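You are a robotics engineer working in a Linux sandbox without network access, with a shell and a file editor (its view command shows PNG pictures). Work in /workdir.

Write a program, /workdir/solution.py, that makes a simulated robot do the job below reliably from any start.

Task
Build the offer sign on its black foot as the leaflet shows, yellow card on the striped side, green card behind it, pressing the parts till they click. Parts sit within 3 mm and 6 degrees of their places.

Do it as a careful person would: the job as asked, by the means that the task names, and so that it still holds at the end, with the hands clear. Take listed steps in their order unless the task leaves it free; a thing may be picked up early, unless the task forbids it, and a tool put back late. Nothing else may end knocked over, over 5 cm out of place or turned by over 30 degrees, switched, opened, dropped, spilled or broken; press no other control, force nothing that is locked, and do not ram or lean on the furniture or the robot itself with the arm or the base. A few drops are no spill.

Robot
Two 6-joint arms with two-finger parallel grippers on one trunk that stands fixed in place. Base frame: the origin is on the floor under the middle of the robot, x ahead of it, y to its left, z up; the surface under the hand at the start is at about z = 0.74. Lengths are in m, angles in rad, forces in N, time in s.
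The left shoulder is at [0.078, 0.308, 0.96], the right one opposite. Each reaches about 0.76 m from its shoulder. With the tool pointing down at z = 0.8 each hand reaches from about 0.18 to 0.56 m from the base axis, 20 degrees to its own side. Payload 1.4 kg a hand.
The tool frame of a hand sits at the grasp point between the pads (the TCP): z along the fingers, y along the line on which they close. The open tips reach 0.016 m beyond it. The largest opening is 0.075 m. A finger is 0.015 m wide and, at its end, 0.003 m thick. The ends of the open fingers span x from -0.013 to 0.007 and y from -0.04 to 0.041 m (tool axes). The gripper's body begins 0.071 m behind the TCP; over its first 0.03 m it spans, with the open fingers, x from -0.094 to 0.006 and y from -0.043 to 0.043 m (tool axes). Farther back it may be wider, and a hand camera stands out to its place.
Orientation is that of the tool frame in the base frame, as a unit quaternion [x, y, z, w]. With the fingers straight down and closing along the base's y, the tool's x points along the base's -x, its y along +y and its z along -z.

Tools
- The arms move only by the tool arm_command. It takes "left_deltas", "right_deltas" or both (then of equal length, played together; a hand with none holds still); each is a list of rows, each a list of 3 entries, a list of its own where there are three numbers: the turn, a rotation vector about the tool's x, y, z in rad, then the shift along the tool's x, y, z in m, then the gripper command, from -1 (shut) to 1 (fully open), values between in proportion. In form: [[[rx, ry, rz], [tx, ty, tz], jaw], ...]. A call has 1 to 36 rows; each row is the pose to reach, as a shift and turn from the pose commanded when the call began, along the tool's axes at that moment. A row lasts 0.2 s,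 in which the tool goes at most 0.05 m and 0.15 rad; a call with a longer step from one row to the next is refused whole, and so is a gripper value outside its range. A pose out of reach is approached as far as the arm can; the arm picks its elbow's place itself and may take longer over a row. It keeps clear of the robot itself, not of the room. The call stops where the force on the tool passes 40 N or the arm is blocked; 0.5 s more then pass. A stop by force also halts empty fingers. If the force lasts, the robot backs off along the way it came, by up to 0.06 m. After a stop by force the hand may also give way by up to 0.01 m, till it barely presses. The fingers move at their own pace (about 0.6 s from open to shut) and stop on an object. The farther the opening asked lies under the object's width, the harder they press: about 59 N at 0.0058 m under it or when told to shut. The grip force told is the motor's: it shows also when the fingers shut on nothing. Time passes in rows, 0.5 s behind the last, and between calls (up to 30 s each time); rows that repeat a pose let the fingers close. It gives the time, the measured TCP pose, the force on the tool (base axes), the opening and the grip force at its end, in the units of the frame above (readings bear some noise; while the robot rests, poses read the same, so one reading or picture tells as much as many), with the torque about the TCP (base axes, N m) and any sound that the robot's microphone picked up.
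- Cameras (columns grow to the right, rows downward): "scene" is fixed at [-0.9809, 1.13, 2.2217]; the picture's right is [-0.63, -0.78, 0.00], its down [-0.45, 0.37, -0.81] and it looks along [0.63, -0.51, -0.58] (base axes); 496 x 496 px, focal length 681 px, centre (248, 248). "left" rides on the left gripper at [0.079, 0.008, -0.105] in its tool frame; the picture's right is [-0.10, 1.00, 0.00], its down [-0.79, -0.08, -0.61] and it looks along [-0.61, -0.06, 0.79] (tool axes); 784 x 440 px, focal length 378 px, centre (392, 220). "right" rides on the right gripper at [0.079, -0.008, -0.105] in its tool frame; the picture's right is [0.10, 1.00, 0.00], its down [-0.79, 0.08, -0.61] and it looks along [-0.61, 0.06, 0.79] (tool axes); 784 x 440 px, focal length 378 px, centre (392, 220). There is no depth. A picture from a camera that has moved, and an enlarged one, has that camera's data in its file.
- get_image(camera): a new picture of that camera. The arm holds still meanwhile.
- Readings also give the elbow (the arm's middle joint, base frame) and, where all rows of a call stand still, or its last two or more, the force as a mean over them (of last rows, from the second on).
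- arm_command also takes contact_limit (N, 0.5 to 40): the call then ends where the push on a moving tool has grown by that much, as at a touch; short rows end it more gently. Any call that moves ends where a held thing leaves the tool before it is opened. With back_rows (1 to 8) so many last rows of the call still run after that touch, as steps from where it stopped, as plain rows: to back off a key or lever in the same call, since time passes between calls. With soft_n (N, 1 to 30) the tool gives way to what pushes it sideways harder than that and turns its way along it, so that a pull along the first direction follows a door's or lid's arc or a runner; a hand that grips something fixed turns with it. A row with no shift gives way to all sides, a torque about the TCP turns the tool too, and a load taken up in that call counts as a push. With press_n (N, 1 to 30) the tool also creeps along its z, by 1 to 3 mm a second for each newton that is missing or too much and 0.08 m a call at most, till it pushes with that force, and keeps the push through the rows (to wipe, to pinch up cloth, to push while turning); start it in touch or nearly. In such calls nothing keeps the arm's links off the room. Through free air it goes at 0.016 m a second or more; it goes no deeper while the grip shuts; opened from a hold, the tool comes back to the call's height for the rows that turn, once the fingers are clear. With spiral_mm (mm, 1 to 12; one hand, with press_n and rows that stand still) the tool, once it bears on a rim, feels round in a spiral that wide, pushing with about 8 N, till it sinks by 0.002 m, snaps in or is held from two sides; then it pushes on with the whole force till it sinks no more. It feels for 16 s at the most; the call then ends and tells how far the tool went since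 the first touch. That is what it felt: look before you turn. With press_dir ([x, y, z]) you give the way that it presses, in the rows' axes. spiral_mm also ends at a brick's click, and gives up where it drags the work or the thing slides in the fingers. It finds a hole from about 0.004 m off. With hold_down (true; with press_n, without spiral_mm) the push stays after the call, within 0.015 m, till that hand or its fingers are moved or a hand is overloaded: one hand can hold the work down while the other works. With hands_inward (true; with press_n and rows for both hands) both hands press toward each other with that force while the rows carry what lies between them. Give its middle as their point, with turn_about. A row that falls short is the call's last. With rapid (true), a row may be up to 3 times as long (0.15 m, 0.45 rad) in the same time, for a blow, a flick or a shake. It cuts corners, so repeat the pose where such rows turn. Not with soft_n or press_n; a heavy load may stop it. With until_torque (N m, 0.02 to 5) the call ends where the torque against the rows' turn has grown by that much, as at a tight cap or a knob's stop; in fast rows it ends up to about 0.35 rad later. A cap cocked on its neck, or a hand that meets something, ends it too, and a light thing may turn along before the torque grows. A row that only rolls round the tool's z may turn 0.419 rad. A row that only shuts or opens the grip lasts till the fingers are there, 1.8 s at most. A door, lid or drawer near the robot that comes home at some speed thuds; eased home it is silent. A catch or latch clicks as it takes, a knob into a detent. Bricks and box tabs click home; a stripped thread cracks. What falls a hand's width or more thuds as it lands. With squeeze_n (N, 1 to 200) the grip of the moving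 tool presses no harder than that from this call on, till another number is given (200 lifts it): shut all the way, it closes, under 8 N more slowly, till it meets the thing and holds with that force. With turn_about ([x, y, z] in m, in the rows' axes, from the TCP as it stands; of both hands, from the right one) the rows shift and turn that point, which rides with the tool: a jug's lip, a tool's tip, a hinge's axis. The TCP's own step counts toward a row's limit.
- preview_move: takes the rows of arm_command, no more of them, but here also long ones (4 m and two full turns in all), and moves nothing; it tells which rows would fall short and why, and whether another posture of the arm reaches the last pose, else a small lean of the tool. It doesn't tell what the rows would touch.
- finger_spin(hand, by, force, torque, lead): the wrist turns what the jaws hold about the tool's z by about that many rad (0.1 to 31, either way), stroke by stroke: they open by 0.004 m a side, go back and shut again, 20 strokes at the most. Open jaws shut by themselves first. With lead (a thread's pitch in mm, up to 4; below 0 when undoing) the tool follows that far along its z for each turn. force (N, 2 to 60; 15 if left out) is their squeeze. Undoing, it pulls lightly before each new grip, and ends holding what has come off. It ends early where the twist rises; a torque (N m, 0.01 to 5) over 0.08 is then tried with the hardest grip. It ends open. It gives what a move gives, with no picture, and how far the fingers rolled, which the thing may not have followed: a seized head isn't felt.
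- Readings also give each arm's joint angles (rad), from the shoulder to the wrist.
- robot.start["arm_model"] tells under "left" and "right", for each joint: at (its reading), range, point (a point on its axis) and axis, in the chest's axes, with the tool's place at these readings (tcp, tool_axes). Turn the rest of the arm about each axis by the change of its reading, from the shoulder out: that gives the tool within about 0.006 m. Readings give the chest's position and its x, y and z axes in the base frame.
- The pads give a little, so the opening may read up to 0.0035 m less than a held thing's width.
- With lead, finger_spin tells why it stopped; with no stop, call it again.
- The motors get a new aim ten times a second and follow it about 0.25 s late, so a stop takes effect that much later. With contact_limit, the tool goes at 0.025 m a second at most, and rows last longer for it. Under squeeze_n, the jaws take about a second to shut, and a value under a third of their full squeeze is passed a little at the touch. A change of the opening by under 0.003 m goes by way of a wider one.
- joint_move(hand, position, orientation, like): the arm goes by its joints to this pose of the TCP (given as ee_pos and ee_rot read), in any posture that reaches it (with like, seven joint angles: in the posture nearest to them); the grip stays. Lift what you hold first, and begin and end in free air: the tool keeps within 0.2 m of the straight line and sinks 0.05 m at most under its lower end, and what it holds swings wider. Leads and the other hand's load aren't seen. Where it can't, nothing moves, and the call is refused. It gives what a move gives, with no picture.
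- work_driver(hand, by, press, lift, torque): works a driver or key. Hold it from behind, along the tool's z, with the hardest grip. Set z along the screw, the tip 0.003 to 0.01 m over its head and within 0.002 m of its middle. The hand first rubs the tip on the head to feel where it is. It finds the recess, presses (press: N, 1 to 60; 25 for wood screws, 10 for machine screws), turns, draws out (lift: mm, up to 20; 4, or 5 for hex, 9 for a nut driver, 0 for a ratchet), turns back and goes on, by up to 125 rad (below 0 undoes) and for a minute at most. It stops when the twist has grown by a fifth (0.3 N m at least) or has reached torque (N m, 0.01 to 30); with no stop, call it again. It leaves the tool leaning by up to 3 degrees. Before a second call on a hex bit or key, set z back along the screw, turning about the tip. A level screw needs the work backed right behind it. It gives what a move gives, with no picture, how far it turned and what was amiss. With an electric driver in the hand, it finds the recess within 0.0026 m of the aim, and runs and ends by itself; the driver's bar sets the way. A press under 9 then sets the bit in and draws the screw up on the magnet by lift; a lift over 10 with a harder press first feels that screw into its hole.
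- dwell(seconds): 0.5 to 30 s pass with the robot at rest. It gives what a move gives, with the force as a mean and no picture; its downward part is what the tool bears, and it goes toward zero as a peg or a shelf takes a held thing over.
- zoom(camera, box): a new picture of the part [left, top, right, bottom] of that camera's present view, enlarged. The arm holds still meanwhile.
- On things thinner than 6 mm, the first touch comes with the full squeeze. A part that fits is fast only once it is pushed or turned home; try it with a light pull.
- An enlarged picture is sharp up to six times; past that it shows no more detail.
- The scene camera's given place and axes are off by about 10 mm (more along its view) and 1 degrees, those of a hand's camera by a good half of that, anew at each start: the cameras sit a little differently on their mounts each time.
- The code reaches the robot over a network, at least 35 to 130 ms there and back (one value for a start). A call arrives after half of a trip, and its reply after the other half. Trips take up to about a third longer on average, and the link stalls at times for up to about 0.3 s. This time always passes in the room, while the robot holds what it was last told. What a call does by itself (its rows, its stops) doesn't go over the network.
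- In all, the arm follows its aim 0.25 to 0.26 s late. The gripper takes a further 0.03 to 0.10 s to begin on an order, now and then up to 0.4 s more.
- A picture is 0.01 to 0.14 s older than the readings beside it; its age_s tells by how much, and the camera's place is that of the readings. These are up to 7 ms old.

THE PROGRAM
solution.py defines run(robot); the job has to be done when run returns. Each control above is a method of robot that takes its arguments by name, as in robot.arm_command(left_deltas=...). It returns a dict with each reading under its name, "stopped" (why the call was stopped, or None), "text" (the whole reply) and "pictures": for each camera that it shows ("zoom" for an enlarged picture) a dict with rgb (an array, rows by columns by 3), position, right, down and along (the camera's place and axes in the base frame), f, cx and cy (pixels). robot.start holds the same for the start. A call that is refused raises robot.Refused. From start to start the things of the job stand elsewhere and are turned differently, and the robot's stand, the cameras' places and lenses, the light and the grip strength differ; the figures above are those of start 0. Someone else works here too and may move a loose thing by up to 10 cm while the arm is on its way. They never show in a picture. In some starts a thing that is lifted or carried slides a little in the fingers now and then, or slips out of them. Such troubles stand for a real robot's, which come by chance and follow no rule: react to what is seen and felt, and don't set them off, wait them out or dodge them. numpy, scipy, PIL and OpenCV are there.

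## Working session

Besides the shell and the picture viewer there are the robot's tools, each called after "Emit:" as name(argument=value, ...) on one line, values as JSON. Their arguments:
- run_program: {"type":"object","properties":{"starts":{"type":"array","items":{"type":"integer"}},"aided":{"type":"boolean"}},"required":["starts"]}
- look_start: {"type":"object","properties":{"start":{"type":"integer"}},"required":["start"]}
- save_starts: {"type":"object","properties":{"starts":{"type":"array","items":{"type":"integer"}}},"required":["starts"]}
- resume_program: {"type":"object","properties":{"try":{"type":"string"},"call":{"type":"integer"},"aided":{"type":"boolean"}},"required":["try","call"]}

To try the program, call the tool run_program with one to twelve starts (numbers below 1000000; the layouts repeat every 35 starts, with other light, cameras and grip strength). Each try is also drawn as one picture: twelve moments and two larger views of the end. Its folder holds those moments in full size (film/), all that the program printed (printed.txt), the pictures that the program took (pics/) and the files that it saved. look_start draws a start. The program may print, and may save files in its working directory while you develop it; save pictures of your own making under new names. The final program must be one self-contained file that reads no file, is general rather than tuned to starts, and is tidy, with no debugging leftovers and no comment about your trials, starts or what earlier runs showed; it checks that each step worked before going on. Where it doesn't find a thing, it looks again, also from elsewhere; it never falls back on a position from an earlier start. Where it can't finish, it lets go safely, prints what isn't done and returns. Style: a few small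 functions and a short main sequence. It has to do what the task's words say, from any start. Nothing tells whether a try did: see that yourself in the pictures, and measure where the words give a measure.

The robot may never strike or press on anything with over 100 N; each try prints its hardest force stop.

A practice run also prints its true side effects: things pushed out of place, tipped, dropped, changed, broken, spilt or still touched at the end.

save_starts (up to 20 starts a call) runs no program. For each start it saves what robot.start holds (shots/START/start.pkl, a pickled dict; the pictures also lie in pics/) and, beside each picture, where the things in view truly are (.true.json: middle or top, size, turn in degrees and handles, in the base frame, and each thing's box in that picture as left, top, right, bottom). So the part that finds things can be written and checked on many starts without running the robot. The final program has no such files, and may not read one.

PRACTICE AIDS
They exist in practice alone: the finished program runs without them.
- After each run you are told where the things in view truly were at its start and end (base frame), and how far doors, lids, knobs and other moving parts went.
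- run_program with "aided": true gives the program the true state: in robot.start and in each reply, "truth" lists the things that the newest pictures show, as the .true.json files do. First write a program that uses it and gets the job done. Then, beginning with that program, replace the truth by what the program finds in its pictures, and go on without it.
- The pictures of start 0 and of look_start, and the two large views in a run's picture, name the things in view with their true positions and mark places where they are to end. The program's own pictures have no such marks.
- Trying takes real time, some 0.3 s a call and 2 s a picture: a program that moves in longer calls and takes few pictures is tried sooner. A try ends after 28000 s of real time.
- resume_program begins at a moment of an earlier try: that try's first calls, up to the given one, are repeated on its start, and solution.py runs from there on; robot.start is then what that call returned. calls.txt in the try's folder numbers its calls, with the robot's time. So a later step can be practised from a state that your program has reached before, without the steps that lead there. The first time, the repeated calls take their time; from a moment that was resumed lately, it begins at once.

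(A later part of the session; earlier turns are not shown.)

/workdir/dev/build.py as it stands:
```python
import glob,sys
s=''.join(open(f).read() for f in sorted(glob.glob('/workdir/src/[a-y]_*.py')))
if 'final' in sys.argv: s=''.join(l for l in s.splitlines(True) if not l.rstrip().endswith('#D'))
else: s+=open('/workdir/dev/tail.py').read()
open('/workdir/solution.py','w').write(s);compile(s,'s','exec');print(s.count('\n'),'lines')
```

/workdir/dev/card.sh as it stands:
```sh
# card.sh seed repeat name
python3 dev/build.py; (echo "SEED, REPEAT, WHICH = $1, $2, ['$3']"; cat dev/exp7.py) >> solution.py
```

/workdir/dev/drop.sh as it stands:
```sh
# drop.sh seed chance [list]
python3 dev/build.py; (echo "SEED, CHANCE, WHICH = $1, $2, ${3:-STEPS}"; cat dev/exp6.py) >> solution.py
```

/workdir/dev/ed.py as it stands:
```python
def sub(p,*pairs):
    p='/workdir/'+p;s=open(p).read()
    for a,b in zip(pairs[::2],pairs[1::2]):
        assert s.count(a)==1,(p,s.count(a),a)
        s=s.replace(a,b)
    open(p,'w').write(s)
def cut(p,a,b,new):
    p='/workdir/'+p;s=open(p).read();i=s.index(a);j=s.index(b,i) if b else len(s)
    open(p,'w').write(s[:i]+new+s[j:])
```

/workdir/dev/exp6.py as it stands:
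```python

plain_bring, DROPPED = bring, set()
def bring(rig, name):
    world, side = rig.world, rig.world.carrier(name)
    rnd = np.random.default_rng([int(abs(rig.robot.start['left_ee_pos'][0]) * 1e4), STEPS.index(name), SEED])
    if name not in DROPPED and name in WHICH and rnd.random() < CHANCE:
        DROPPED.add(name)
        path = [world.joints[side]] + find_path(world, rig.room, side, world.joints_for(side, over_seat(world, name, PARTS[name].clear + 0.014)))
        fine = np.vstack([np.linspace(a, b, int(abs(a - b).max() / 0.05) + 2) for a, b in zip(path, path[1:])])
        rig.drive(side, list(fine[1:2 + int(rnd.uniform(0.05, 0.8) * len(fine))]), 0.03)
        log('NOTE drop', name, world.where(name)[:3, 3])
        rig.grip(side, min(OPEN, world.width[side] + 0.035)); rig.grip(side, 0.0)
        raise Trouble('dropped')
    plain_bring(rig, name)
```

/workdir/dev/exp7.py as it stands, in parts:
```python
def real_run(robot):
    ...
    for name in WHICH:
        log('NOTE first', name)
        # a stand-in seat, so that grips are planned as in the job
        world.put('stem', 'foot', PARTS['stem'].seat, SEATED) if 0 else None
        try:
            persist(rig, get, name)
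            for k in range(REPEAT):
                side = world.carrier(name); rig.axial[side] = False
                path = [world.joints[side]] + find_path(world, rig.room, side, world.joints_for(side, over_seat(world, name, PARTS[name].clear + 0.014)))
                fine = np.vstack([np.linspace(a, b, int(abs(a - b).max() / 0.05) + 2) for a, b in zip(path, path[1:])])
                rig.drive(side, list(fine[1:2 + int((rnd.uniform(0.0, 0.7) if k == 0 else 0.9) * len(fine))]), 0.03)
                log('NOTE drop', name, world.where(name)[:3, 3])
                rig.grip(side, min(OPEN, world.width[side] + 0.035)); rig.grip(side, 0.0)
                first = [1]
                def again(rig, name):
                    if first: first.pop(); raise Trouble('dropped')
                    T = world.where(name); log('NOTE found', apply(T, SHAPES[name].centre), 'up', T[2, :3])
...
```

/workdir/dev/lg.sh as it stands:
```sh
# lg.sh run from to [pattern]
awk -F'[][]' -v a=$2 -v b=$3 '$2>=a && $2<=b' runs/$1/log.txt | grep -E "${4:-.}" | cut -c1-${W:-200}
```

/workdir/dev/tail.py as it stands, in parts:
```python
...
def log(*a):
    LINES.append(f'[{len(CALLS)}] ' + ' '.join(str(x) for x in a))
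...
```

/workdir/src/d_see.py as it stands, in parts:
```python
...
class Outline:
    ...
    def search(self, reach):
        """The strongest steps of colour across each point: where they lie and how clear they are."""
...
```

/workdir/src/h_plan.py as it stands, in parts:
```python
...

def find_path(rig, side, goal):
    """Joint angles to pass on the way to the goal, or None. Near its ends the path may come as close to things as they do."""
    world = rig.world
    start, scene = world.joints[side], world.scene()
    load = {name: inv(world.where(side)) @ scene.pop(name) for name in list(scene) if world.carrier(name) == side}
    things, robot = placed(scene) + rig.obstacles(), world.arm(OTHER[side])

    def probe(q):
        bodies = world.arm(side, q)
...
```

```bash
cd /workdir && W=150 sh dev/lg.sh 052_start70 232 271 '  sink|  off|TROUBLE|press' | sed -E 's/ +/ /g' | cut -c1-100 ; cat > /tmp/ent.py <<'EOF'
import glob,re,numpy as np
A=[]
for f in sorted(glob.glob('/workdir/runs/04[6-9]*/log.txt')+glob.glob('/workdir/runs/05*/log.txt')):
    name=None;k=0
    for l in open(f):
        m=re.search(r'STEP (\w+)',l)
        if m:name=m[1];k=0
        m=re.search(r'  sink 51.0 \[([^\]]*)\] \[([^\]]*)\]',l)
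        if m and name=='arrow':
            o=np.array(m[1].split(),float);A.append((k,*o));k+=1
A=np.array(A);ok=A[:,3]<54.2
print(len(A),ok.mean(),'first',ok[A[:,0]==0].mean(),[ (k,(A[:,0]==k).sum(),round(ok[A[:,0]==k].mean(),2)) for k in range(8)])
r=abs(A[:,1:3]).max(1)
for a,b in ((0,.2),(.2,.4),(.4,.6),(.6,.8),(.8,1),(1,3)):
    s=(r>=a)&(r<b);print(a,b,s.sum(),ok[s].mean().round(2))
print(A[ok,1:].mean(0).round(2),A[ok,1:].std(0).round(2));print(A[~ok,1:].mean(0).round(2),A[~ok,1:].std(0).round(2))
EOF
python3 /tmp/ent.py
```

```text
[234] off arrow [-0.24 -1.34 85.94 -0.33 -0.08 0.28] [0.25 0.28 0.24 0.32 0.29 0.29]
[241] off arrow [-0.16 0.36 60.45 0.01 0.09 0.03] [0.19 0.21 0.21 0.27 0.23 0.26]
[242] sink 51.0 [ 0.62 0.12 56.23 0.01 0.05 -0.14] [-0.4 -0.3 3.2] [-0.04 0.14 0.26 -0.12 0.07 0.07]
[245] off arrow [ 0.14 0.16 60.15 -0.12 0.01 -0.03] [0.18 0.19 0.2 0.25 0.24 0.25]
[246] sink 51.0 [-0.13 0.21 56.04 -0.06 0.18 -0.03] [0.2 0.5 1.6] [-0.04 0.14 0.26 -0.12 0.07 0.07]
[247] sink 67.0 [ 2.4 -0.5 61.39 -0.27 -0.61 -0.03] [ 0.3 0.3 -0.5] [-0.04 0.14 0.26 -0.12 0.07 0.07
[250] off arrow [ 1.99 -0.78 60.97 -0.28 -0.4 0.03] [0.23 0.2 0.21 0.29 0.27 0.26]
[253] off arrow [ 0.2 -0.1 59.08 -0.09 0.05 -0.01] [0.2 0.18 0.19 0.25 0.21 0.24]
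[254] sink 51.0 [ 0.65 -0.18 56.12 -0.02 0.25 -0.03] [-0.3 -0.4 4. ] [-0.04 0.14 0.26 -0.12 0.07 0.0
[257] off arrow [-0.03 -0. 59.47 -0.08 0.17 0.07] [0.2 0.17 0.19 0.24 0.23 0.23]
[258] sink 51.0 [ 0.66 0.14 53.73 0.08 0.36 0.08] [-1. -1. -0.3] [-0.04 0.14 0.26 -0.12 0.07 0.07]
[259] sink 41.7 [ 0.3 -0.18 42.2 0.04 0.22 0.02] [ 0.2 -0.2 0.3] [-0.04 0.14 0.26 -0.12 0.07 0.07]
[260] sink 33.3 [ 0.12 -0.45 33.61 -0.11 0.13 0.03] [-0.2 -0.2 0.7] [-0.04 0.14 0.26 -0.12 0.07 0.07
[261] sink 25.0 [ 0.2 -0.42 24.99 -0.11 0.12 0.07] [-0.3 -0.4 0.6] [-0.04 0.14 0.26 -0.12 0.07 0.07]
[262] sink 16.7 [ 0.37 -0.44 16.68 -0.12 0.11 0.03] [0.5 0.9 0.2] [-0.04 0.14 0.26 -0.12 0.07 0.07]
[263] sink 8.3 [ 0.25 -0.34 8.47 -0.12 0.1 0.08] [-0.1 -0.3 0.5] [-0.04 0.14 0.26 -0.12 0.07 0.07]
[264] sink 0.0 [ 0.26 -0.26 0.96 -0.11 0.09 0.09] [0.3 0.4 0.5] [-0.04 0.14 0.26 -0.12 0.07 0.07]
[265] press 4 [ 1.29 -0.13 -1.35 -0.09 -0.28 -0. ] [-0.66, -0.38, 3.08] 1
[271] off arrow [ 0.09 0.1 -0.61 0.15 -0.12 0.09] [0.17 0.18 0.19 0.35 0.25 0.26]
118 0.4576271186440678 first 0.6181818181818182 [(0, np.int64(55), np.float64(0.62)), (1, np.int64(21), np.float64(0.52)), (2, np.int64(10), np.float64(0.3)), (3, np.int64(7), np.float64(0.43)), (4, np.int64(4), np.float64(0.0)), (5, np.int64(4), np.float64(0.25)), (6, np.int64(3), np.float64(0.33)), (7, np.int64(2), np.float64(0.0))]
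0 0.2 10 1.0
0.2 0.4 23 0.78
0.4 0.6 30 0.63
0.6 0.8 11 0.36
0.8 1 16 0.12
1 3 28 0.04
[-5.000e-02  7.000e-02  5.161e+01  3.000e-02 -0.000e+00  2.000e-02] [0.35 0.35 0.96 0.15 0.14 0.14]
[-2.400e-01  2.600e-01  5.663e+01  1.300e-01  1.200e-01  4.000e-02] [0.83 0.62 0.36 0.2  0.24 0.16]
```

```bash
cd /workdir && for f in $(grep -l "left the tool" runs/*/log.txt); do d=$(dirname $f); if ! grep -q "SEED" $d/solution.py; then echo "$(basename $d) $(grep -E 'TROUBLE.*left the tool' $f | awk '{printf "%s%s ", $1,$3}') | $(head -1 $d/printed.txt | cut -c1-90)"; fi; done; ls runs | wc -l; for d in runs/*; do [ -f $d/solution.py ] && ! grep -q "SEED" $d/solution.py && grep -q "def add_part" $d/solution.py && echo $d; done | wc -l
```

```text
027_start10 [258]rail  | 
027_start11 [61]stem  | CRASH t in BEACONS if root in roots and not world.carrier(root)])
027_start16 [32]foot  | 
037_start27 [32]foot  | 
045_start106 [27]foot  | Not set: yellow card, rail, star (the right arm was stopped: out of reach).
045_start110 [73]foot  | The sign is built.
048_start108 [32]foot [284]star  | The sign is built.
050_start61 [295]rail  | Not set: rail, star (the right arm was stopped: stopped in row 17 (right hand): the arm wa
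052_start79 [39]foot [295]rail  | The sign is built.
160
114
```

```bash
cd /workdir && for d in runs/*; do [ -f $d/log.txt ] && ! grep -q "SEED" $d/solution.py && grep -q "def add_part" $d/solution.py && grep -H "TROUBLE" $d/log.txt; done | sed -E 's/.*TROUBLE //; s/row [0-9]+//; s/(left|right) (arm|hand)/X/g' | cut -c1-90 | sort | uniq -c | sort -rn | head -50
```

```text
      8 arrow no way to take hold of the arrow
      7 yellow card the X was stopped: out of reach
      7 star the star is not home
      7 frame the X cannot reach there
      7 arrow no free way for the X
      6 rail the X was stopped: stopped in  (X): the arm was blocked; the commanded pose is now th
      6 rail no way to get at the rail
      6 frame no free way for the X
      6 foot the X was stopped: stopped in  (X): the held thing left the tool; the commanded pose 
      6 arrow the arrow is not where it was
      6 arrow no way to get at the arrow
      6 arrow could not find the arrow
      5 star the X was stopped: out of reach
      5 rail the rail is not where it was
      5 green card the green card jams
      5 arrow there is no room for the X
      5 arrow the arrow would not go in
      4 foot the foot is not where it was
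      4 foot the X was stopped: stopped in  (X): the arm was blocked; the commanded pose is now th
      3 stem the X was stopped: out of reach
      3 star no free way for the X
      3 rail the X was stopped: stopped in  (X): the held thing left the tool; the commanded pose 
      3 green card the green card is not where it was
      2 stem the stem is not where it was
      2 foot the X is up against something
      1 yellow card the frame is not seen where it should be
      1 stem the X was stopped: stopped in  (X): the held thing left the tool; the commanded pose 
      1 star the rail is not seen where it should be
      1 star the frame is not seen where it should be
      1 star the X was stopped: stopped in  (X): the held thing left the tool; the commanded pose 
      1 star the X was stopped: stopped in  (X): the arm was blocked (hand on something outside); 
      1 runs/036_start13/log.txt:    log('TROUBLE', name, t); back_off(rig)
      1 rail the X was stopped: out of reach
      1 green card the frame is not seen where it should be
      1 green card the X cannot reach there
      1 green card no free way for the X
      1 frame the frame would not go in
      1 frame the frame is not where it was
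      1 frame the X is up against something
      1 arrow the X was stopped: stopped in  (X): the arm was blocked; the commanded pose is now t
      1 arrow the X was stopped: out of reach
```

```bash
cd /workdir && W=130 sh dev/lg.sh 052_start79 236 246 'fit|sink|off|shifted|TROUBLE' | tail -32; PYTHONPATH=dev:$PYTHONPATH python3 - <<'EOF'
from ed import *
sub('dev/exp6.py','find_path(world, rig.room, side,','find_path(rig, side,')
sub('dev/exp7.py','find_path(world, rig.room, side,','find_path(rig, side,')
EOF
```

```text
[237]     fit l f600 frame q0.73 sh0.05 n53 su0 e1.16
[237]     fit r f688 frame q0.47 sh0.47 n423 su56 e2.01
[237]     fit r f688 frame q0.56 sh0.49 n446 su2 e2.01
[237]     fit l f600 frame q0.70 sh0.04 n47 su3 e1.16
[237]     fit l f600 yellow card q0.63 sh0.54 n226 su0 e1.16
[237]     fit r f688 yellow card q0.75 sh0.82 n259 su21 e2.01
[237]   off yellow card [-1.79 -0.79 73.86 -0.31  0.08  0.27] [0.21 0.26 0.16 0.2  0.14 0.17]
[241]     fit l f599 frame q0.78 sh0.03 n32 su0 e1.15
[241]     fit r f682 frame q0.45 sh0.49 n435 su59 e2.01
[241]     fit r f682 frame q0.56 sh0.50 n439 su3 e2.01
[241]     fit l f599 frame q0.78 sh0.03 n30 su1 e1.15
[241]     fit l f599 yellow card q0.62 sh0.53 n225 su0 e1.15
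[241]     fit r f682 yellow card q0.78 sh0.81 n254 su5 e2.01
[241]   off yellow card [ 0.27 -0.91 75.88 -0.3  -0.05  0.1 ] [0.21 0.26 0.15 0.2  0.13 0.17]
[242]   sink 68.0 [ 1.54 -0.04 72.32  0.12 -0.27 -0.17] [ 0.9 -0.2  1.4] [-0.03 -0.1  -0.05 -0.18  0.16  0.01]
[245]     fit r f670 frame q0.46 sh0.51 n450 su57 e2.01
[245]     fit r f670 frame q0.54 sh0.55 n482 su2 e2.01
[245]     fit l f598 yellow card q0.62 sh0.53 n225 su0 e1.13
[245]     fit r f670 yellow card q0.78 sh0.80 n245 su7 e2.01
[245]   off yellow card [-0.45 -0.13 79.38  0.04 -0.   -0.02] [0.21 0.35 0.17 0.2  0.16 0.18]
[245] TROUBLE yellow card the frame is not seen where it should be
```

```bash
cd /workdir && sh dev/drop.sh 11 0.3 "['stem','arrow','frame','rail','star']"
```

```text
1971 lines
```

Emit:
run_program(starts=[85,86,87,88,89,90,92,93,95,97,98,104])

```text
start 85: the program ran to its end; ended at 432 s after 273 calls; force stops 0; side effects: none; picture: runs/053_start85/film.png
truly, at the start (base frame, m): sign foot middle [0.461, 0.058, 0.757], turned 25.0 degrees; pointer arrow middle [0.305, 0.054, 0.751], turned -75.0 degrees; green offer card middle [0.36, 0.224, 0.782], turned -92.0 degrees; yellow offer card middle [0.405, 0.223, 0.782], turned -92.0 degrees; sign stem middle [0.377, -0.042, 0.784], turned -117.0 degrees; card frame middle [0.469, 0.221, 0.817], turned -92.0 degrees; top rail middle [0.343, -0.151, 0.75], turned 120.0 degrees; sale star middle [0.517, -0.087, 0.771], turned -79.0 degrees; parts block middle [0.419, 0.222, 0.758], turned -92.0 degrees; number seven block middle [0.56, -0.42, 0.756], turned -99.0 degrees; number nine block middle [0.56, -0.357, 0.756], turned -94.0 degrees; number two block middle [0.56, -0.294, 0.756], turned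 -85.0 degrees; number one block middle [0.632, -0.42, 0.756], turned -83.0 degrees
truly, at the end (base frame, m): sign foot middle [0.461, 0.058, 0.757], turned 25.0 degrees; pointer arrow middle [0.156, 0.129, 0.059], turned -82.0 degrees; green offer card middle [0.36, 0.224, 0.782], turned -92.0 degrees; yellow offer card middle [0.405, 0.223, 0.782], turned -92.0 degrees; sign stem middle [0.461, 0.058, 0.8], turned -64.0 degrees; card frame middle [0.469, 0.221, 0.817], turned -92.0 degrees; top rail middle [0.343, -0.151, 0.75], turned 120.0 degrees; sale star middle [0.517, -0.087, 0.771], turned -79.0 degrees; parts block middle [0.419, 0.222, 0.758], turned -92.0 degrees; number seven block middle [0.56, -0.42, 0.756], turned -99.0 degrees; number nine block middle [0.56, -0.357, 0.756], turned -94.0 degrees; number two block middle [0.56, -0.294, 0.756], turned -85.0 degrees
Not set: arrow, frame, green card, yellow card, rail, star (could not find the arrow).

start 86: the program ran to its end; ended at 628 s after 351 calls; force stops 0; side effects: none; picture: runs/053_start86/film.png
truly, at the start (base frame, m): sign foot middle [0.444, 0.04, 0.757], turned 124.0 degrees; pointer arrow middle [0.281, 0.196, 0.751], turned -11.0 degrees; green offer card middle [0.378, 0.211, 0.782], turned -84.0 degrees; yellow offer card middle [0.423, 0.216, 0.782], turned -84.0 degrees; sign stem middle [0.385, -0.081, 0.784], turned -121.0 degrees; card frame middle [0.486, 0.223, 0.817], turned -84.0 degrees; top rail middle [0.294, -0.027, 0.75], turned 72.0 degrees; sale star middle [0.443, -0.088, 0.771], turned 90.0 degrees; number two block middle [0.51, -0.294, 0.756], turned -85.0 degrees; parts block middle [0.436, 0.217, 0.758], turned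 -84.0 degrees; number nine block middle [0.51, -0.357, 0.756], turned -94.0 degrees; number three block middle [0.582, -0.294, 0.756], turned -91.0 degrees; offer sign leaflet middle [0.704, 0.008, 0.873], turned -101.0 degrees; number six block middle [0.582, -0.357, 0.756], turned -94.0 degrees; number seven block middle [0.51, -0.42, 0.756], turned -99.0 degrees; number eight block middle [0.654, -0.294, 0.756], turned -91.0 degrees
truly, at the end (base frame, m): sign foot middle [0.399, 0.062, 0.757], turned 15.0 degrees; pointer arrow middle [0.424, 0.069, 0.785], turned 15.0 degrees; green offer card middle [0.397, 0.066, 0.892], turned 15.0 degrees; yellow offer card middle [0.4, 0.058, 0.892], turned 15.0 degrees; sign stem middle [0.399, 0.062, 0.8], turned 15.0 degrees; card frame middle [0.399, 0.062, 0.884], turned 15.0 degrees; top rail middle [0.399, 0.062, 0.94], turned 15.0 degrees; sale star middle [0.399, 0.062, 0.973], turned 15.0 degrees; number seven block middle [0.51, -0.42, 0.756], turned -99.0 degrees; number nine block middle [0.51, -0.357, 0.756], turned -94.0 degrees; parts block middle [0.436, 0.217, 0.758], turned -84.0 degrees; number two block middle [0.51, -0.294, 0.756], turned -85.0 degrees; number one block middle [0.582, -0.42, 0.756], turned -83.0 degrees; number six block middle [0.582, -0.357, 0.756], turned -94.0 degrees
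The sign is built.

start 87: the program ran to its end; ended at 551 s after 315 calls; force stops 0; side effects: none; picture: runs/053_start87/film.png
truly, at the start (base frame, m): sign foot middle [0.512, -0.107, 0.757], turned -101.0 degrees; pointer arrow middle [0.292, 0.124, 0.751], turned 4.0 degrees; green offer card middle [0.413, 0.057, 0.782], turned -78.0 degrees; yellow offer card middle [0.457, 0.066, 0.782], turned -78.0 degrees; sign stem middle [0.375, -0.143, 0.784], turned -106.0 degrees; card frame middle [0.519, 0.079, 0.817], turned -78.0 degrees; top rail middle [0.408, -0.208, 0.75], turned -175.0 degrees; sale star middle [0.604, -0.173, 0.771], turned 88.0 degrees; number two block middle [0.56, -0.444, 0.756], turned -85.0 degrees; parts block middle [0.47, 0.069, 0.758], turned -78.0 degrees; number nine block middle [0.56, -0.507, 0.756], turned -94.0 degrees; number three block middle [0.632, -0.444, 0.756], turned -91.0 degrees; offer sign leaflet middle [0.761, -0.16, 0.873], turned -84.0 degrees; number six block middle [0.632, -0.507, 0.756], turned -94.0 degrees; number seven block middle [0.56, -0.57, 0.756], turned -99.0 degrees
truly, at the end (base frame, m): sign foot middle [0.326, -0.031, 0.757], turned -60.0 degrees; pointer arrow middle [0.339, -0.054, 0.785], turned -60.0 degrees; green offer card middle [0.33, -0.028, 0.892], turned -60.0 degrees; yellow offer card middle [0.323, -0.033, 0.892], turned -61.0 degrees; sign stem middle [0.326, -0.031, 0.8], turned 30.0 degrees; card frame middle [0.326, -0.031, 0.884], turned -60.0 degrees; top rail middle [0.326, -0.031, 0.94], turned -61.0 degrees; sale star middle [0.326, -0.031, 0.973], turned 119.0 degrees; number two block middle [0.56, -0.444, 0.756], turned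 -85.0 degrees; number nine block middle [0.56, -0.507, 0.756], turned -94.0 degrees; number seven block middle [0.56, -0.57, 0.756], turned -99.0 degrees
The sign is built.

start 88: the program ran to its end; ended at 1492 s after 432 calls; force stops 0; side effects: none; picture: runs/053_start88/film.png
truly, at the start (base frame, m): sign foot middle [0.581, -0.145, 0.757], turned -98.0 degrees; pointer arrow middle [0.404, -0.011, 0.751], turned -129.0 degrees; green offer card middle [0.487, 0.063, 0.782], turned -89.0 degrees; yellow offer card middle [0.532, 0.064, 0.782], turned -89.0 degrees; sign stem middle [0.465, -0.186, 0.784], turned -79.0 degrees; card frame middle [0.596, 0.065, 0.817], turned -89.0 degrees; top rail middle [0.425, -0.13, 0.75], turned -174.0 degrees; sale star middle [0.405, -0.278, 0.771], turned -45.0 degrees; parts block middle [0.546, 0.064, 0.758], turned -89.0 degrees
truly, at the end (base frame, m): sign foot middle [0.365, 0.074, 0.757], turned -150.0 degrees; pointer arrow middle [0.343, 0.061, 0.785], turned -150.0 degrees; green offer card middle [0.487, 0.063, 0.782], turned -89.0 degrees; yellow offer card middle [0.532, 0.064, 0.782], turned -89.0 degrees; sign stem middle [0.365, 0.074, 0.8], turned -60.0 degrees; card frame middle [0.384, 0.076, 0.761], turned -93.0 degrees; top rail middle [0.425, -0.13, 0.75], turned -174.0 degrees; sale star middle [0.405, -0.278, 0.771], turned -45.0 degrees
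Not set: frame, green card, yellow card, rail, star (could not find the frame).

start 89: the program ran to its end; ended at 747 s after 387 calls; force stops 0; side effects: none; picture: runs/053_start89/film.png
truly, at the start (base frame, m): sign foot middle [0.534, -0.089, 0.757], turned -19.0 degrees; pointer arrow middle [0.322, -0.055, 0.751], turned -168.0 degrees; green offer card middle [0.415, 0.093, 0.782], turned -85.0 degrees; yellow offer card middle [0.46, 0.096, 0.782], turned -85.0 degrees; sign stem middle [0.433, -0.058, 0.784], turned -69.0 degrees; card frame middle [0.523, 0.101, 0.817], turned -85.0 degrees; top rail middle [0.359, -0.253, 0.75], turned -115.0 degrees; sale star middle [0.388, -0.129, 0.771], turned 31.0 degrees; parts block middle [0.474, 0.097, 0.758], turned -85.0 degrees; number two block middle [0.56, -0.394, 0.756], turned -85.0 degrees
truly, at the end (base frame, m): sign foot middle [0.504, -0.157, 0.757], turned -136.0 degrees; pointer arrow middle [0.485, -0.175, 0.785], turned -135.0 degrees; green offer card middle [0.507, -0.16, 0.892], turned -135.0 degrees; yellow offer card middle [0.501, -0.154, 0.892], turned -135.0 degrees; sign stem middle [0.504, -0.157, 0.8], turned -46.0 degrees; card frame middle [0.504, -0.157, 0.884], turned -135.0 degrees; top rail middle [0.504, -0.157, 0.94], turned -135.0 degrees; sale star middle [0.504, -0.157, 0.973], turned 45.0 degrees; number nine block middle [0.56, -0.457, 0.756], turned -94.0 degrees; number two block middle [0.56, -0.394, 0.756], turned -85.0 degrees; number seven block middle [0.56, -0.52, 0.756], turned -99.0 degrees
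The sign is built.

start 90: the program ran to its end; ended at 782 s after 439 calls; force stops 0; side effects: none; picture: runs/053_start90/film.png
truly, at the start (base frame, m): sign foot middle [0.575, -0.003, 0.757], turned -86.0 degrees; pointer arrow middle [0.351, 0.075, 0.751], turned 73.0 degrees; green offer card middle [0.459, 0.153, 0.782], turned -82.0 degrees; yellow offer card middle [0.503, 0.159, 0.782], turned -82.0 degrees; sign stem middle [0.465, -0.103, 0.784], turned -101.0 degrees; card frame middle [0.566, 0.168, 0.817], turned -82.0 degrees; top rail middle [0.377, -0.055, 0.75], turned 104.0 degrees; sale star middle [0.48, -0.023, 0.771], turned -177.0 degrees
truly, at the end (base frame, m): sign foot middle [0.393, -0.229, 0.757], turned -60.0 degrees; pointer arrow middle [0.406, -0.252, 0.785], turned -60.0 degrees; green offer card middle [0.396, -0.226, 0.892], turned -61.0 degrees; yellow offer card middle [0.389, -0.231, 0.892], turned -61.0 degrees; sign stem middle [0.393, -0.229, 0.8], turned 30.0 degrees; card frame middle [0.393, -0.229, 0.884], turned -60.0 degrees; top rail middle [0.393, -0.229, 0.94], turned -60.0 degrees; sale star middle [0.393, -0.229, 0.973], turned 119.0 degrees
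The sign is built.

start 92: the program ran to its end; ended at 723 s after 415 calls; force stops 0; side effects: none; picture: runs/053_start92/film.png
truly, at the start (base frame, m): sign foot middle [0.465, -0.032, 0.757], turned 99.0 degrees; pointer arrow middle [0.278, 0.189, 0.751], turned -150.0 degrees; green offer card middle [0.411, 0.145, 0.782], turned -82.0 degrees; yellow offer card middle [0.455, 0.152, 0.782], turned -82.0 degrees; sign stem middle [0.338, -0.064, 0.784], turned -103.0 degrees; card frame middle [0.518, 0.161, 0.817], turned -82.0 degrees; top rail middle [0.267, 0.072, 0.75], turned 80.0 degrees; sale star middle [0.324, -0.009, 0.771], turned 123.0 degrees; parts block middle [0.469, 0.154, 0.758], turned -82.0 degrees; number two block middle [0.51, -0.344, 0.756], turned -85.0 degrees; number nine block middle [0.51, -0.407, 0.756], turned -94.0 degrees; number three block middle [0.582, -0.344, 0.756], turned -91.0 degrees; number six block middle [0.582, -0.407, 0.756], turned -94.0 degrees; offer sign leaflet middle [0.735, 0.001, 0.873], turned -78.0 degrees; number seven block middle [0.51, -0.47, 0.756], turned -99.0 degrees
truly, at the end (base frame, m): sign foot middle [0.405, -0.013, 0.757], turned 105.0 degrees; pointer arrow middle [0.398, 0.012, 0.785], turned 105.0 degrees; green offer card middle [0.402, -0.015, 0.892], turned -74.0 degrees; sign stem middle [0.405, -0.013, 0.8], turned -165.0 degrees; card frame middle [0.405, -0.013, 0.884], turned -74.0 degrees; top rail middle [0.405, -0.013, 0.94], turned 106.0 degrees; sale star middle [0.405, -0.013, 0.973], turned 106.0 degrees; number nine block middle [0.51, -0.407, 0.756], turned -94.0 degrees; number seven block middle [0.51, -0.47, 0.756],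 turned -99.0 degrees; number two block middle [0.51, -0.344, 0.756], turned -85.0 degrees; number six block middle [0.582, -0.407, 0.756], turned -94.0 degrees; number one block middle [0.582, -0.47, 0.756], turned -83.0 degrees; number three block middle [0.582, -0.344, 0.756], turned -91.0 degrees
The sign is built.

start 93: the program ran to its end; ended at 652 s after 378 calls; force stops 0; side effects: none; picture: runs/053_start93/film.png
truly, at the start (base frame, m): sign foot middle [0.577, -0.133, 0.757], turned -132.0 degrees; pointer arrow middle [0.622, 0.019, 0.751], turned -71.0 degrees; green offer card middle [0.437, 0.122, 0.782], turned -90.0 degrees; yellow offer card middle [0.482, 0.122, 0.782], turned -90.0 degrees; sign stem middle [0.465, -0.124, 0.784], turned -63.0 degrees; card frame middle [0.546, 0.121, 0.817], turned -90.0 degrees; top rail middle [0.372, -0.116, 0.75], turned -131.0 degrees; sale star middle [0.342, 0.059, 0.771], turned 87.0 degrees; parts block middle [0.496, 0.122, 0.758], turned -90.0 degrees
truly, at the end (base frame, m): sign foot middle [0.475, -0.237, 0.757], turned -165.0 degrees; pointer arrow middle [0.449, -0.244, 0.785], turned -165.0 degrees; green offer card middle [0.476, -0.242, 0.892], turned -165.0 degrees; yellow offer card middle [0.474, -0.233, 0.892], turned -165.0 degrees; sign stem middle [0.475, -0.237, 0.8], turned -75.0 degrees; card frame middle [0.475, -0.237, 0.884], turned -165.0 degrees; top rail middle [0.475, -0.237, 0.94], turned -165.0 degrees; sale star middle [0.475, -0.237, 0.973], turned 15.0 degrees
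The sign is built.

start 95: the program ran to its end; ended at 837 s after 459 calls; force stops 0; side effects: none; picture: runs/053_start95/film.png
truly, at the start (base frame, m): sign foot middle [0.507, -0.108, 0.757], turned -78.0 degrees; pointer arrow middle [0.284, 0.074, 0.751], turned 120.0 degrees; green offer card middle [0.422, 0.064, 0.782], turned -92.0 degrees; yellow offer card middle [0.467, 0.062, 0.782], turned -92.0 degrees; sign stem middle [0.454, -0.242, 0.784], turned -115.0 degrees; card frame middle [0.53, 0.06, 0.817], turned -92.0 degrees; top rail middle [0.358, -0.092, 0.75], turned 173.0 degrees; sale star middle [0.253, -0.049, 0.771], turned -112.0 degrees; number two block middle [0.51, -0.444, 0.756], turned -85.0 degrees; number nine block middle [0.51, -0.507, 0.756], turned -94.0 degrees; number six block middle [0.582, -0.507, 0.756], turned -94.0 degrees; number seven block middle [0.51, -0.57, 0.756], turned -99.0 degrees; number eight block middle [0.654, -0.444, 0.756], turned -91.0 degrees; number one block middle [0.582, -0.57, 0.756], turned -83.0 degrees; offer sign leaflet middle [0.723, -0.134, 0.873], turned -93.0 degrees; number one block middle [0.654, -0.507, 0.756], turned -83.0 degrees
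truly, at the end (base frame, m): sign foot middle [0.328, -0.196, 0.757], turned 0.0 degrees; pointer arrow middle [0.355, -0.196, 0.785], turned 0.0 degrees; green offer card middle [0.328, -0.192, 0.892], turned -180.0 degrees; yellow offer card middle [0.328, -0.2, 0.892], turned -180.0 degrees; sign stem middle [0.328, -0.196, 0.8], turned 180.0 degrees; card frame middle [0.328, -0.196, 0.884], turned 180.0 degrees; top rail middle [0.328, -0.196, 0.94], turned 180.0 degrees; sale star middle [0.328, -0.196, 0.973], turned 180.0 degrees; number two block middle [0.51, -0.444, 0.756], turned -85.0 degrees; number nine block middle [0.51, -0.507, 0.756], turned -94.0 degrees; number seven block middle [0.51, -0.57, 0.756], turned -99.0 degrees; number three block middle [0.582, -0.444, 0.756], turned -91.0 degrees; number six block middle [0.582, -0.507, 0.756], turned -94.0 degrees
The sign is built.

start 97: the program ran to its end; ended at 864 s after 438 calls; force stops 0; side effects: none; picture: runs/053_start97/film.png
truly, at the start (base frame, m): sign foot middle [0.586, -0.063, 0.757], turned 162.0 degrees; pointer arrow middle [0.365, 0.197, 0.751], turned 77.0 degrees; green offer card middle [0.504, 0.139, 0.782], turned -82.0 degrees; yellow offer card middle [0.549, 0.146, 0.782], turned -82.0 degrees; sign stem middle [0.39, -0.004, 0.784], turned -66.0 degrees; card frame middle [0.612, 0.154, 0.817], turned -82.0 degrees; top rail middle [0.316, 0.073, 0.75], turned 88.0 degrees; sale star middle [0.471, -0.04, 0.771], turned 93.0 degrees; parts block middle [0.562, 0.147, 0.758], turned -82.0 degrees; number two block middle [0.61, -0.344, 0.756], turned -85.0 degrees
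truly, at the end (base frame, m): sign foot middle [0.356, -0.107, 0.757], turned 90.0 degrees; pointer arrow middle [0.356, -0.081, 0.785], turned 90.0 degrees; green offer card middle [0.352, -0.108, 0.892], turned -90.0 degrees; sign stem middle [0.356, -0.107, 0.8], turned -90.0 degrees; card frame middle [0.356, -0.107, 0.884], turned -90.0 degrees; top rail middle [0.356, -0.107, 0.94], turned 90.0 degrees; sale star middle [0.356, -0.107, 0.973], turned 89.0 degrees
The sign is built.

start 98: the program ran to its end; ended at 560 s after 310 calls; force stops 0; side effects: none; picture: runs/053_start98/film.png
truly, at the start (base frame, m): sign foot middle [0.487, -0.105, 0.757], turned -109.0 degrees; pointer arrow middle [0.316, -0.092, 0.751], turned -96.0 degrees; green offer card middle [0.384, 0.059, 0.782], turned -87.0 degrees; yellow offer card middle [0.429, 0.061, 0.782], turned -87.0 degrees; sign stem middle [0.388, -0.079, 0.784], turned -95.0 degrees; card frame middle [0.493, 0.064, 0.817], turned -87.0 degrees; top rail middle [0.324, -0.265, 0.75], turned -97.0 degrees; sale star middle [0.458, -0.283, 0.771], turned -50.0 degrees; parts block middle [0.443, 0.062, 0.758], turned -87.0 degrees; number two block middle [0.56, -0.444, 0.756], turned -85.0 degrees; number nine block middle [0.56, -0.507, 0.756], turned -94.0 degrees; number three block middle [0.632, -0.444, 0.756], turned -91.0 degrees; offer sign leaflet middle [0.737, -0.134, 0.873], turned -79.0 degrees
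truly, at the end (base frame, m): sign foot middle [0.487, -0.105, 0.757], turned -109.0 degrees; pointer arrow middle [0.478, -0.13, 0.785], turned -109.0 degrees; green offer card middle [0.491, -0.106, 0.892], turned -108.0 degrees; yellow offer card middle [0.483, -0.104, 0.892], turned -108.0 degrees; sign stem middle [0.487, -0.105, 0.8], turned -109.0 degrees; card frame middle [0.487, -0.105, 0.884], turned -108.0 degrees; top rail middle [0.487, -0.105, 0.94], turned -108.0 degrees; sale star middle [0.487, -0.105, 0.973], turned 71.0 degrees; number two block middle [0.56, -0.444, 0.756], turned -85.0 degrees; number nine block middle [0.56, -0.507, 0.756], turned -94.0 degrees; number seven block middle [0.56, -0.57, 0.756], turned -99.0 degrees
The sign is built.

start 104: the program ran to its end; ended at 784 s after 431 calls; force stops 0; side effects: none; picture: runs/053_start104/film.png
truly, at the start (base frame, m): sign foot middle [0.5, 0.06, 0.757], turned -113.0 degrees; pointer arrow middle [0.31, 0.244, 0.751], turned 115.0 degrees; green offer card middle [0.408, 0.235, 0.782], turned -94.0 degrees; yellow offer card middle [0.453, 0.232, 0.782], turned -94.0 degrees; sign stem middle [0.359, -0.007, 0.784], turned -68.0 degrees; card frame middle [0.516, 0.228, 0.817], turned -94.0 degrees; top rail middle [0.266, 0.107, 0.75], turned 108.0 degrees; sale star middle [0.461, -0.102, 0.771], turned 141.0 degrees; parts block middle [0.467, 0.231, 0.758], turned -94.0 degrees; number two block middle [0.51, -0.294, 0.756], turned -85.0 degrees; number nine block middle [0.51, -0.357, 0.756], turned -94.0 degrees; offer sign leaflet middle [0.71, 0.001, 0.873], turned -88.0 degrees; number six block middle [0.582, -0.357, 0.756],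 turned -94.0 degrees; number seven block middle [0.51, -0.42, 0.756], turned -99.0 degrees; number eight block middle [0.654, -0.294, 0.756], turned -91.0 degrees
truly, at the end (base frame, m): sign foot middle [0.461, 0.047, 0.757], turned 150.0 degrees; pointer arrow middle [0.438, 0.06, 0.785], turned 150.0 degrees; green offer card middle [0.458, 0.043, 0.892], turned -31.0 degrees; sign stem middle [0.461, 0.047, 0.8], turned -30.0 degrees; card frame middle [0.461, 0.047, 0.884], turned -31.0 degrees; top rail middle [0.461, 0.047, 0.94], turned 149.0 degrees; sale star middle [0.461, 0.047, 0.973], turned -31.0 degrees; number seven block middle [0.51, -0.42, 0.756], turned -99.0 degrees; number nine block middle [0.51, -0.357, 0.756], turned -94.0 degrees; number two block middle [0.51, -0.294, 0.756], turned -85.0 degrees; parts block middle [0.466, 0.231, 0.758], turned -94.0 degrees; number one block middle [0.582, -0.42, 0.756], turned -83.0 degrees; number six block middle [0.582, -0.357, 0.756], turned -94.0 degrees
The sign is built.
```

```bash
cd /workdir && grep -E "NOTE drop|TROUBLE|upside" runs/053*/log.txt | grep -v "TROUBLE .* dropped" | sed 's/runs.053_start//; s/.log.txt//' | cut -c1-100 | awk -F: '{k=$1; $1=""; gsub(/NOTE |TROUBLE /,""); s[k]=s[k] ";" $0} END{for(k in s)print k, s[k]}' | sort -n | cut -c1-420
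```

```text
85 ; [70] drop arrow [0.393 0.062 0.895]; [106] arrow could not find the arrow; [139] arrow could not find the arrow; [172] arrow could not find the arrow; [205] arrow could not find the arrow; [238] arrow could not find the arrow; [271] arrow could not find the arrow
86 ; [54] drop stem [ 0.38  -0.079  0.789]
87 ; [234] drop rail [ 0.384 -0.158  0.978]
88 ; [46] foot the right arm was stopped  stopped in row 8 (right hand)  the held thing left t; [71] foot the right arm was stopped  stopped in row 8 (right hand)  the held thing left t; [196] drop frame [0.409 0.068 0.862]; [243] frame could not find the frame; [267] frame the frame is not where it was; [318] frame could not find the frame; [339] frame the frame is not where it was; [386] frame could not find the fr
89 ; [86] arrow the right arm was stopped  stopped in row 12 (right hand)  the held thing left; [280] rail the right arm was stopped  stopped in row 14 (right hand)  the held thing left
90 ; [58] drop stem [ 0.454 -0.123  0.791]; [80] stem the right arm is up against something; [332] rail the right arm was stopped  stopped in row 14 (right hand)  the held thing left; [393] drop star [ 0.489 -0.014  0.837]
92 ; [92] drop arrow [0.37  0.114 0.876]
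93 ; [268] rail the rail is not where it was
95 ; [33] foot the right arm was stopped  stopped in row 7 (right hand)  the held thing left t; [78] drop stem [ 0.411 -0.236  0.793]; [106] stem the right arm was stopped  stopped in row 18 (right hand)  the held thing left; [123] stem the stem is not where it was; [380] drop rail [ 0.364 -0.08   0.866]
97 ; [53] drop stem [ 0.358 -0.096  0.792]; [175] drop frame [0.61  0.159 0.817]; [378] drop star [ 0.471 -0.036  0.944]
98 ; [31] drop stem [ 0.389 -0.084  0.78 ]
104 ; [87] drop arrow [0.32  0.218 0.846]; [334] drop star [ 0.451 -0.098  0.834]
```

View /workdir/runs/053_start88/film.png

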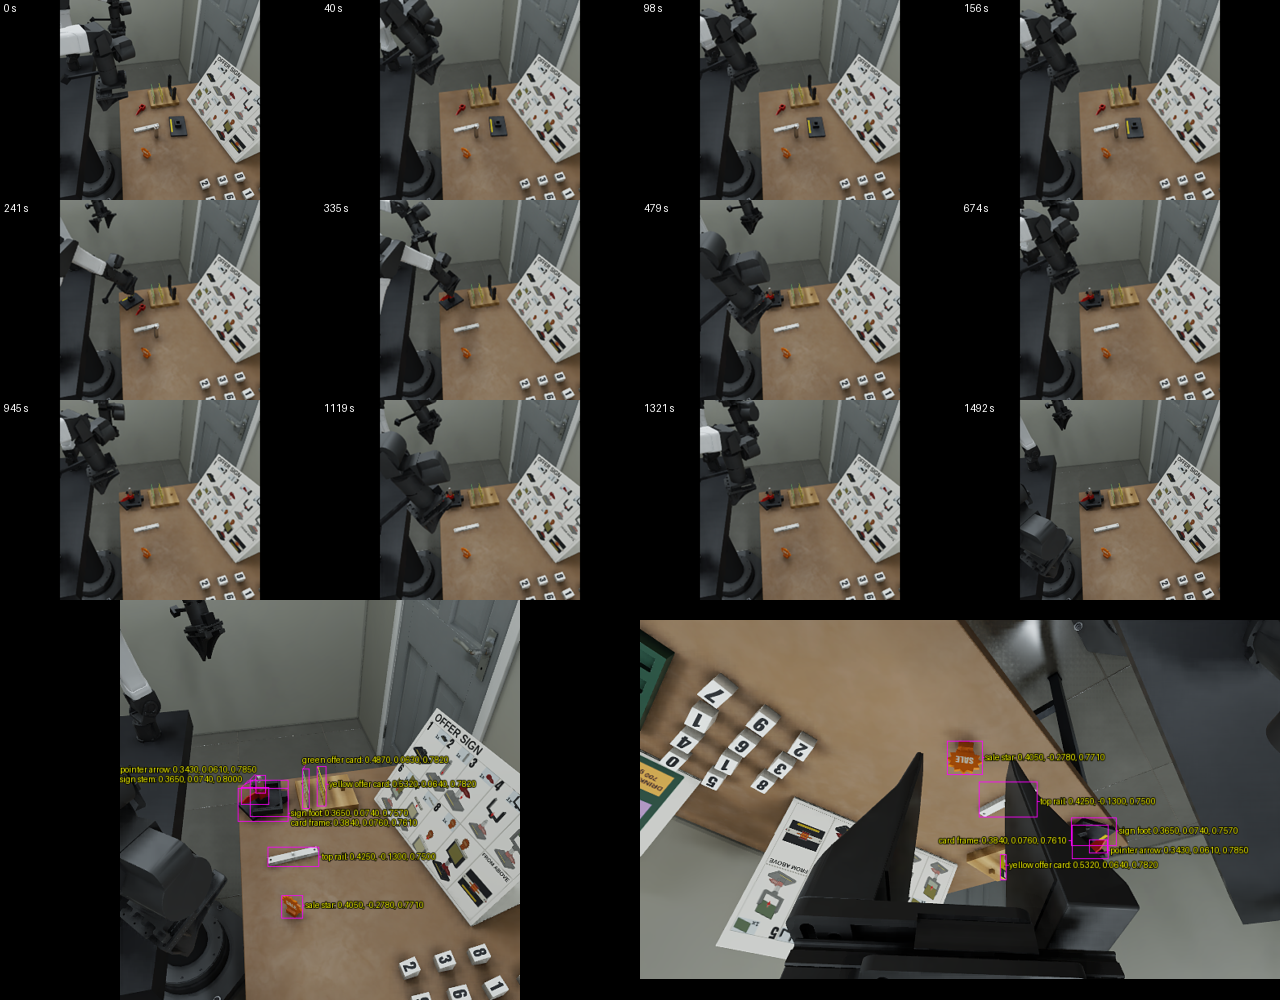

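```bash
cd /workdir && sh dev/drop.sh 12 0.5 "['green card','yellow card']" && PYTHONPATH=dev:$PYTHONPATH python3 - <<'EOF'
from ed import *
sub('solution.py',"if name not in DROPPED and name in WHICH and rnd.random() < CHANCE:","if not DROPPED and name in WHICH and (rnd.random() < CHANCE or name == WHICH[-1]):")
EOF
```

```text
1971 lines
```

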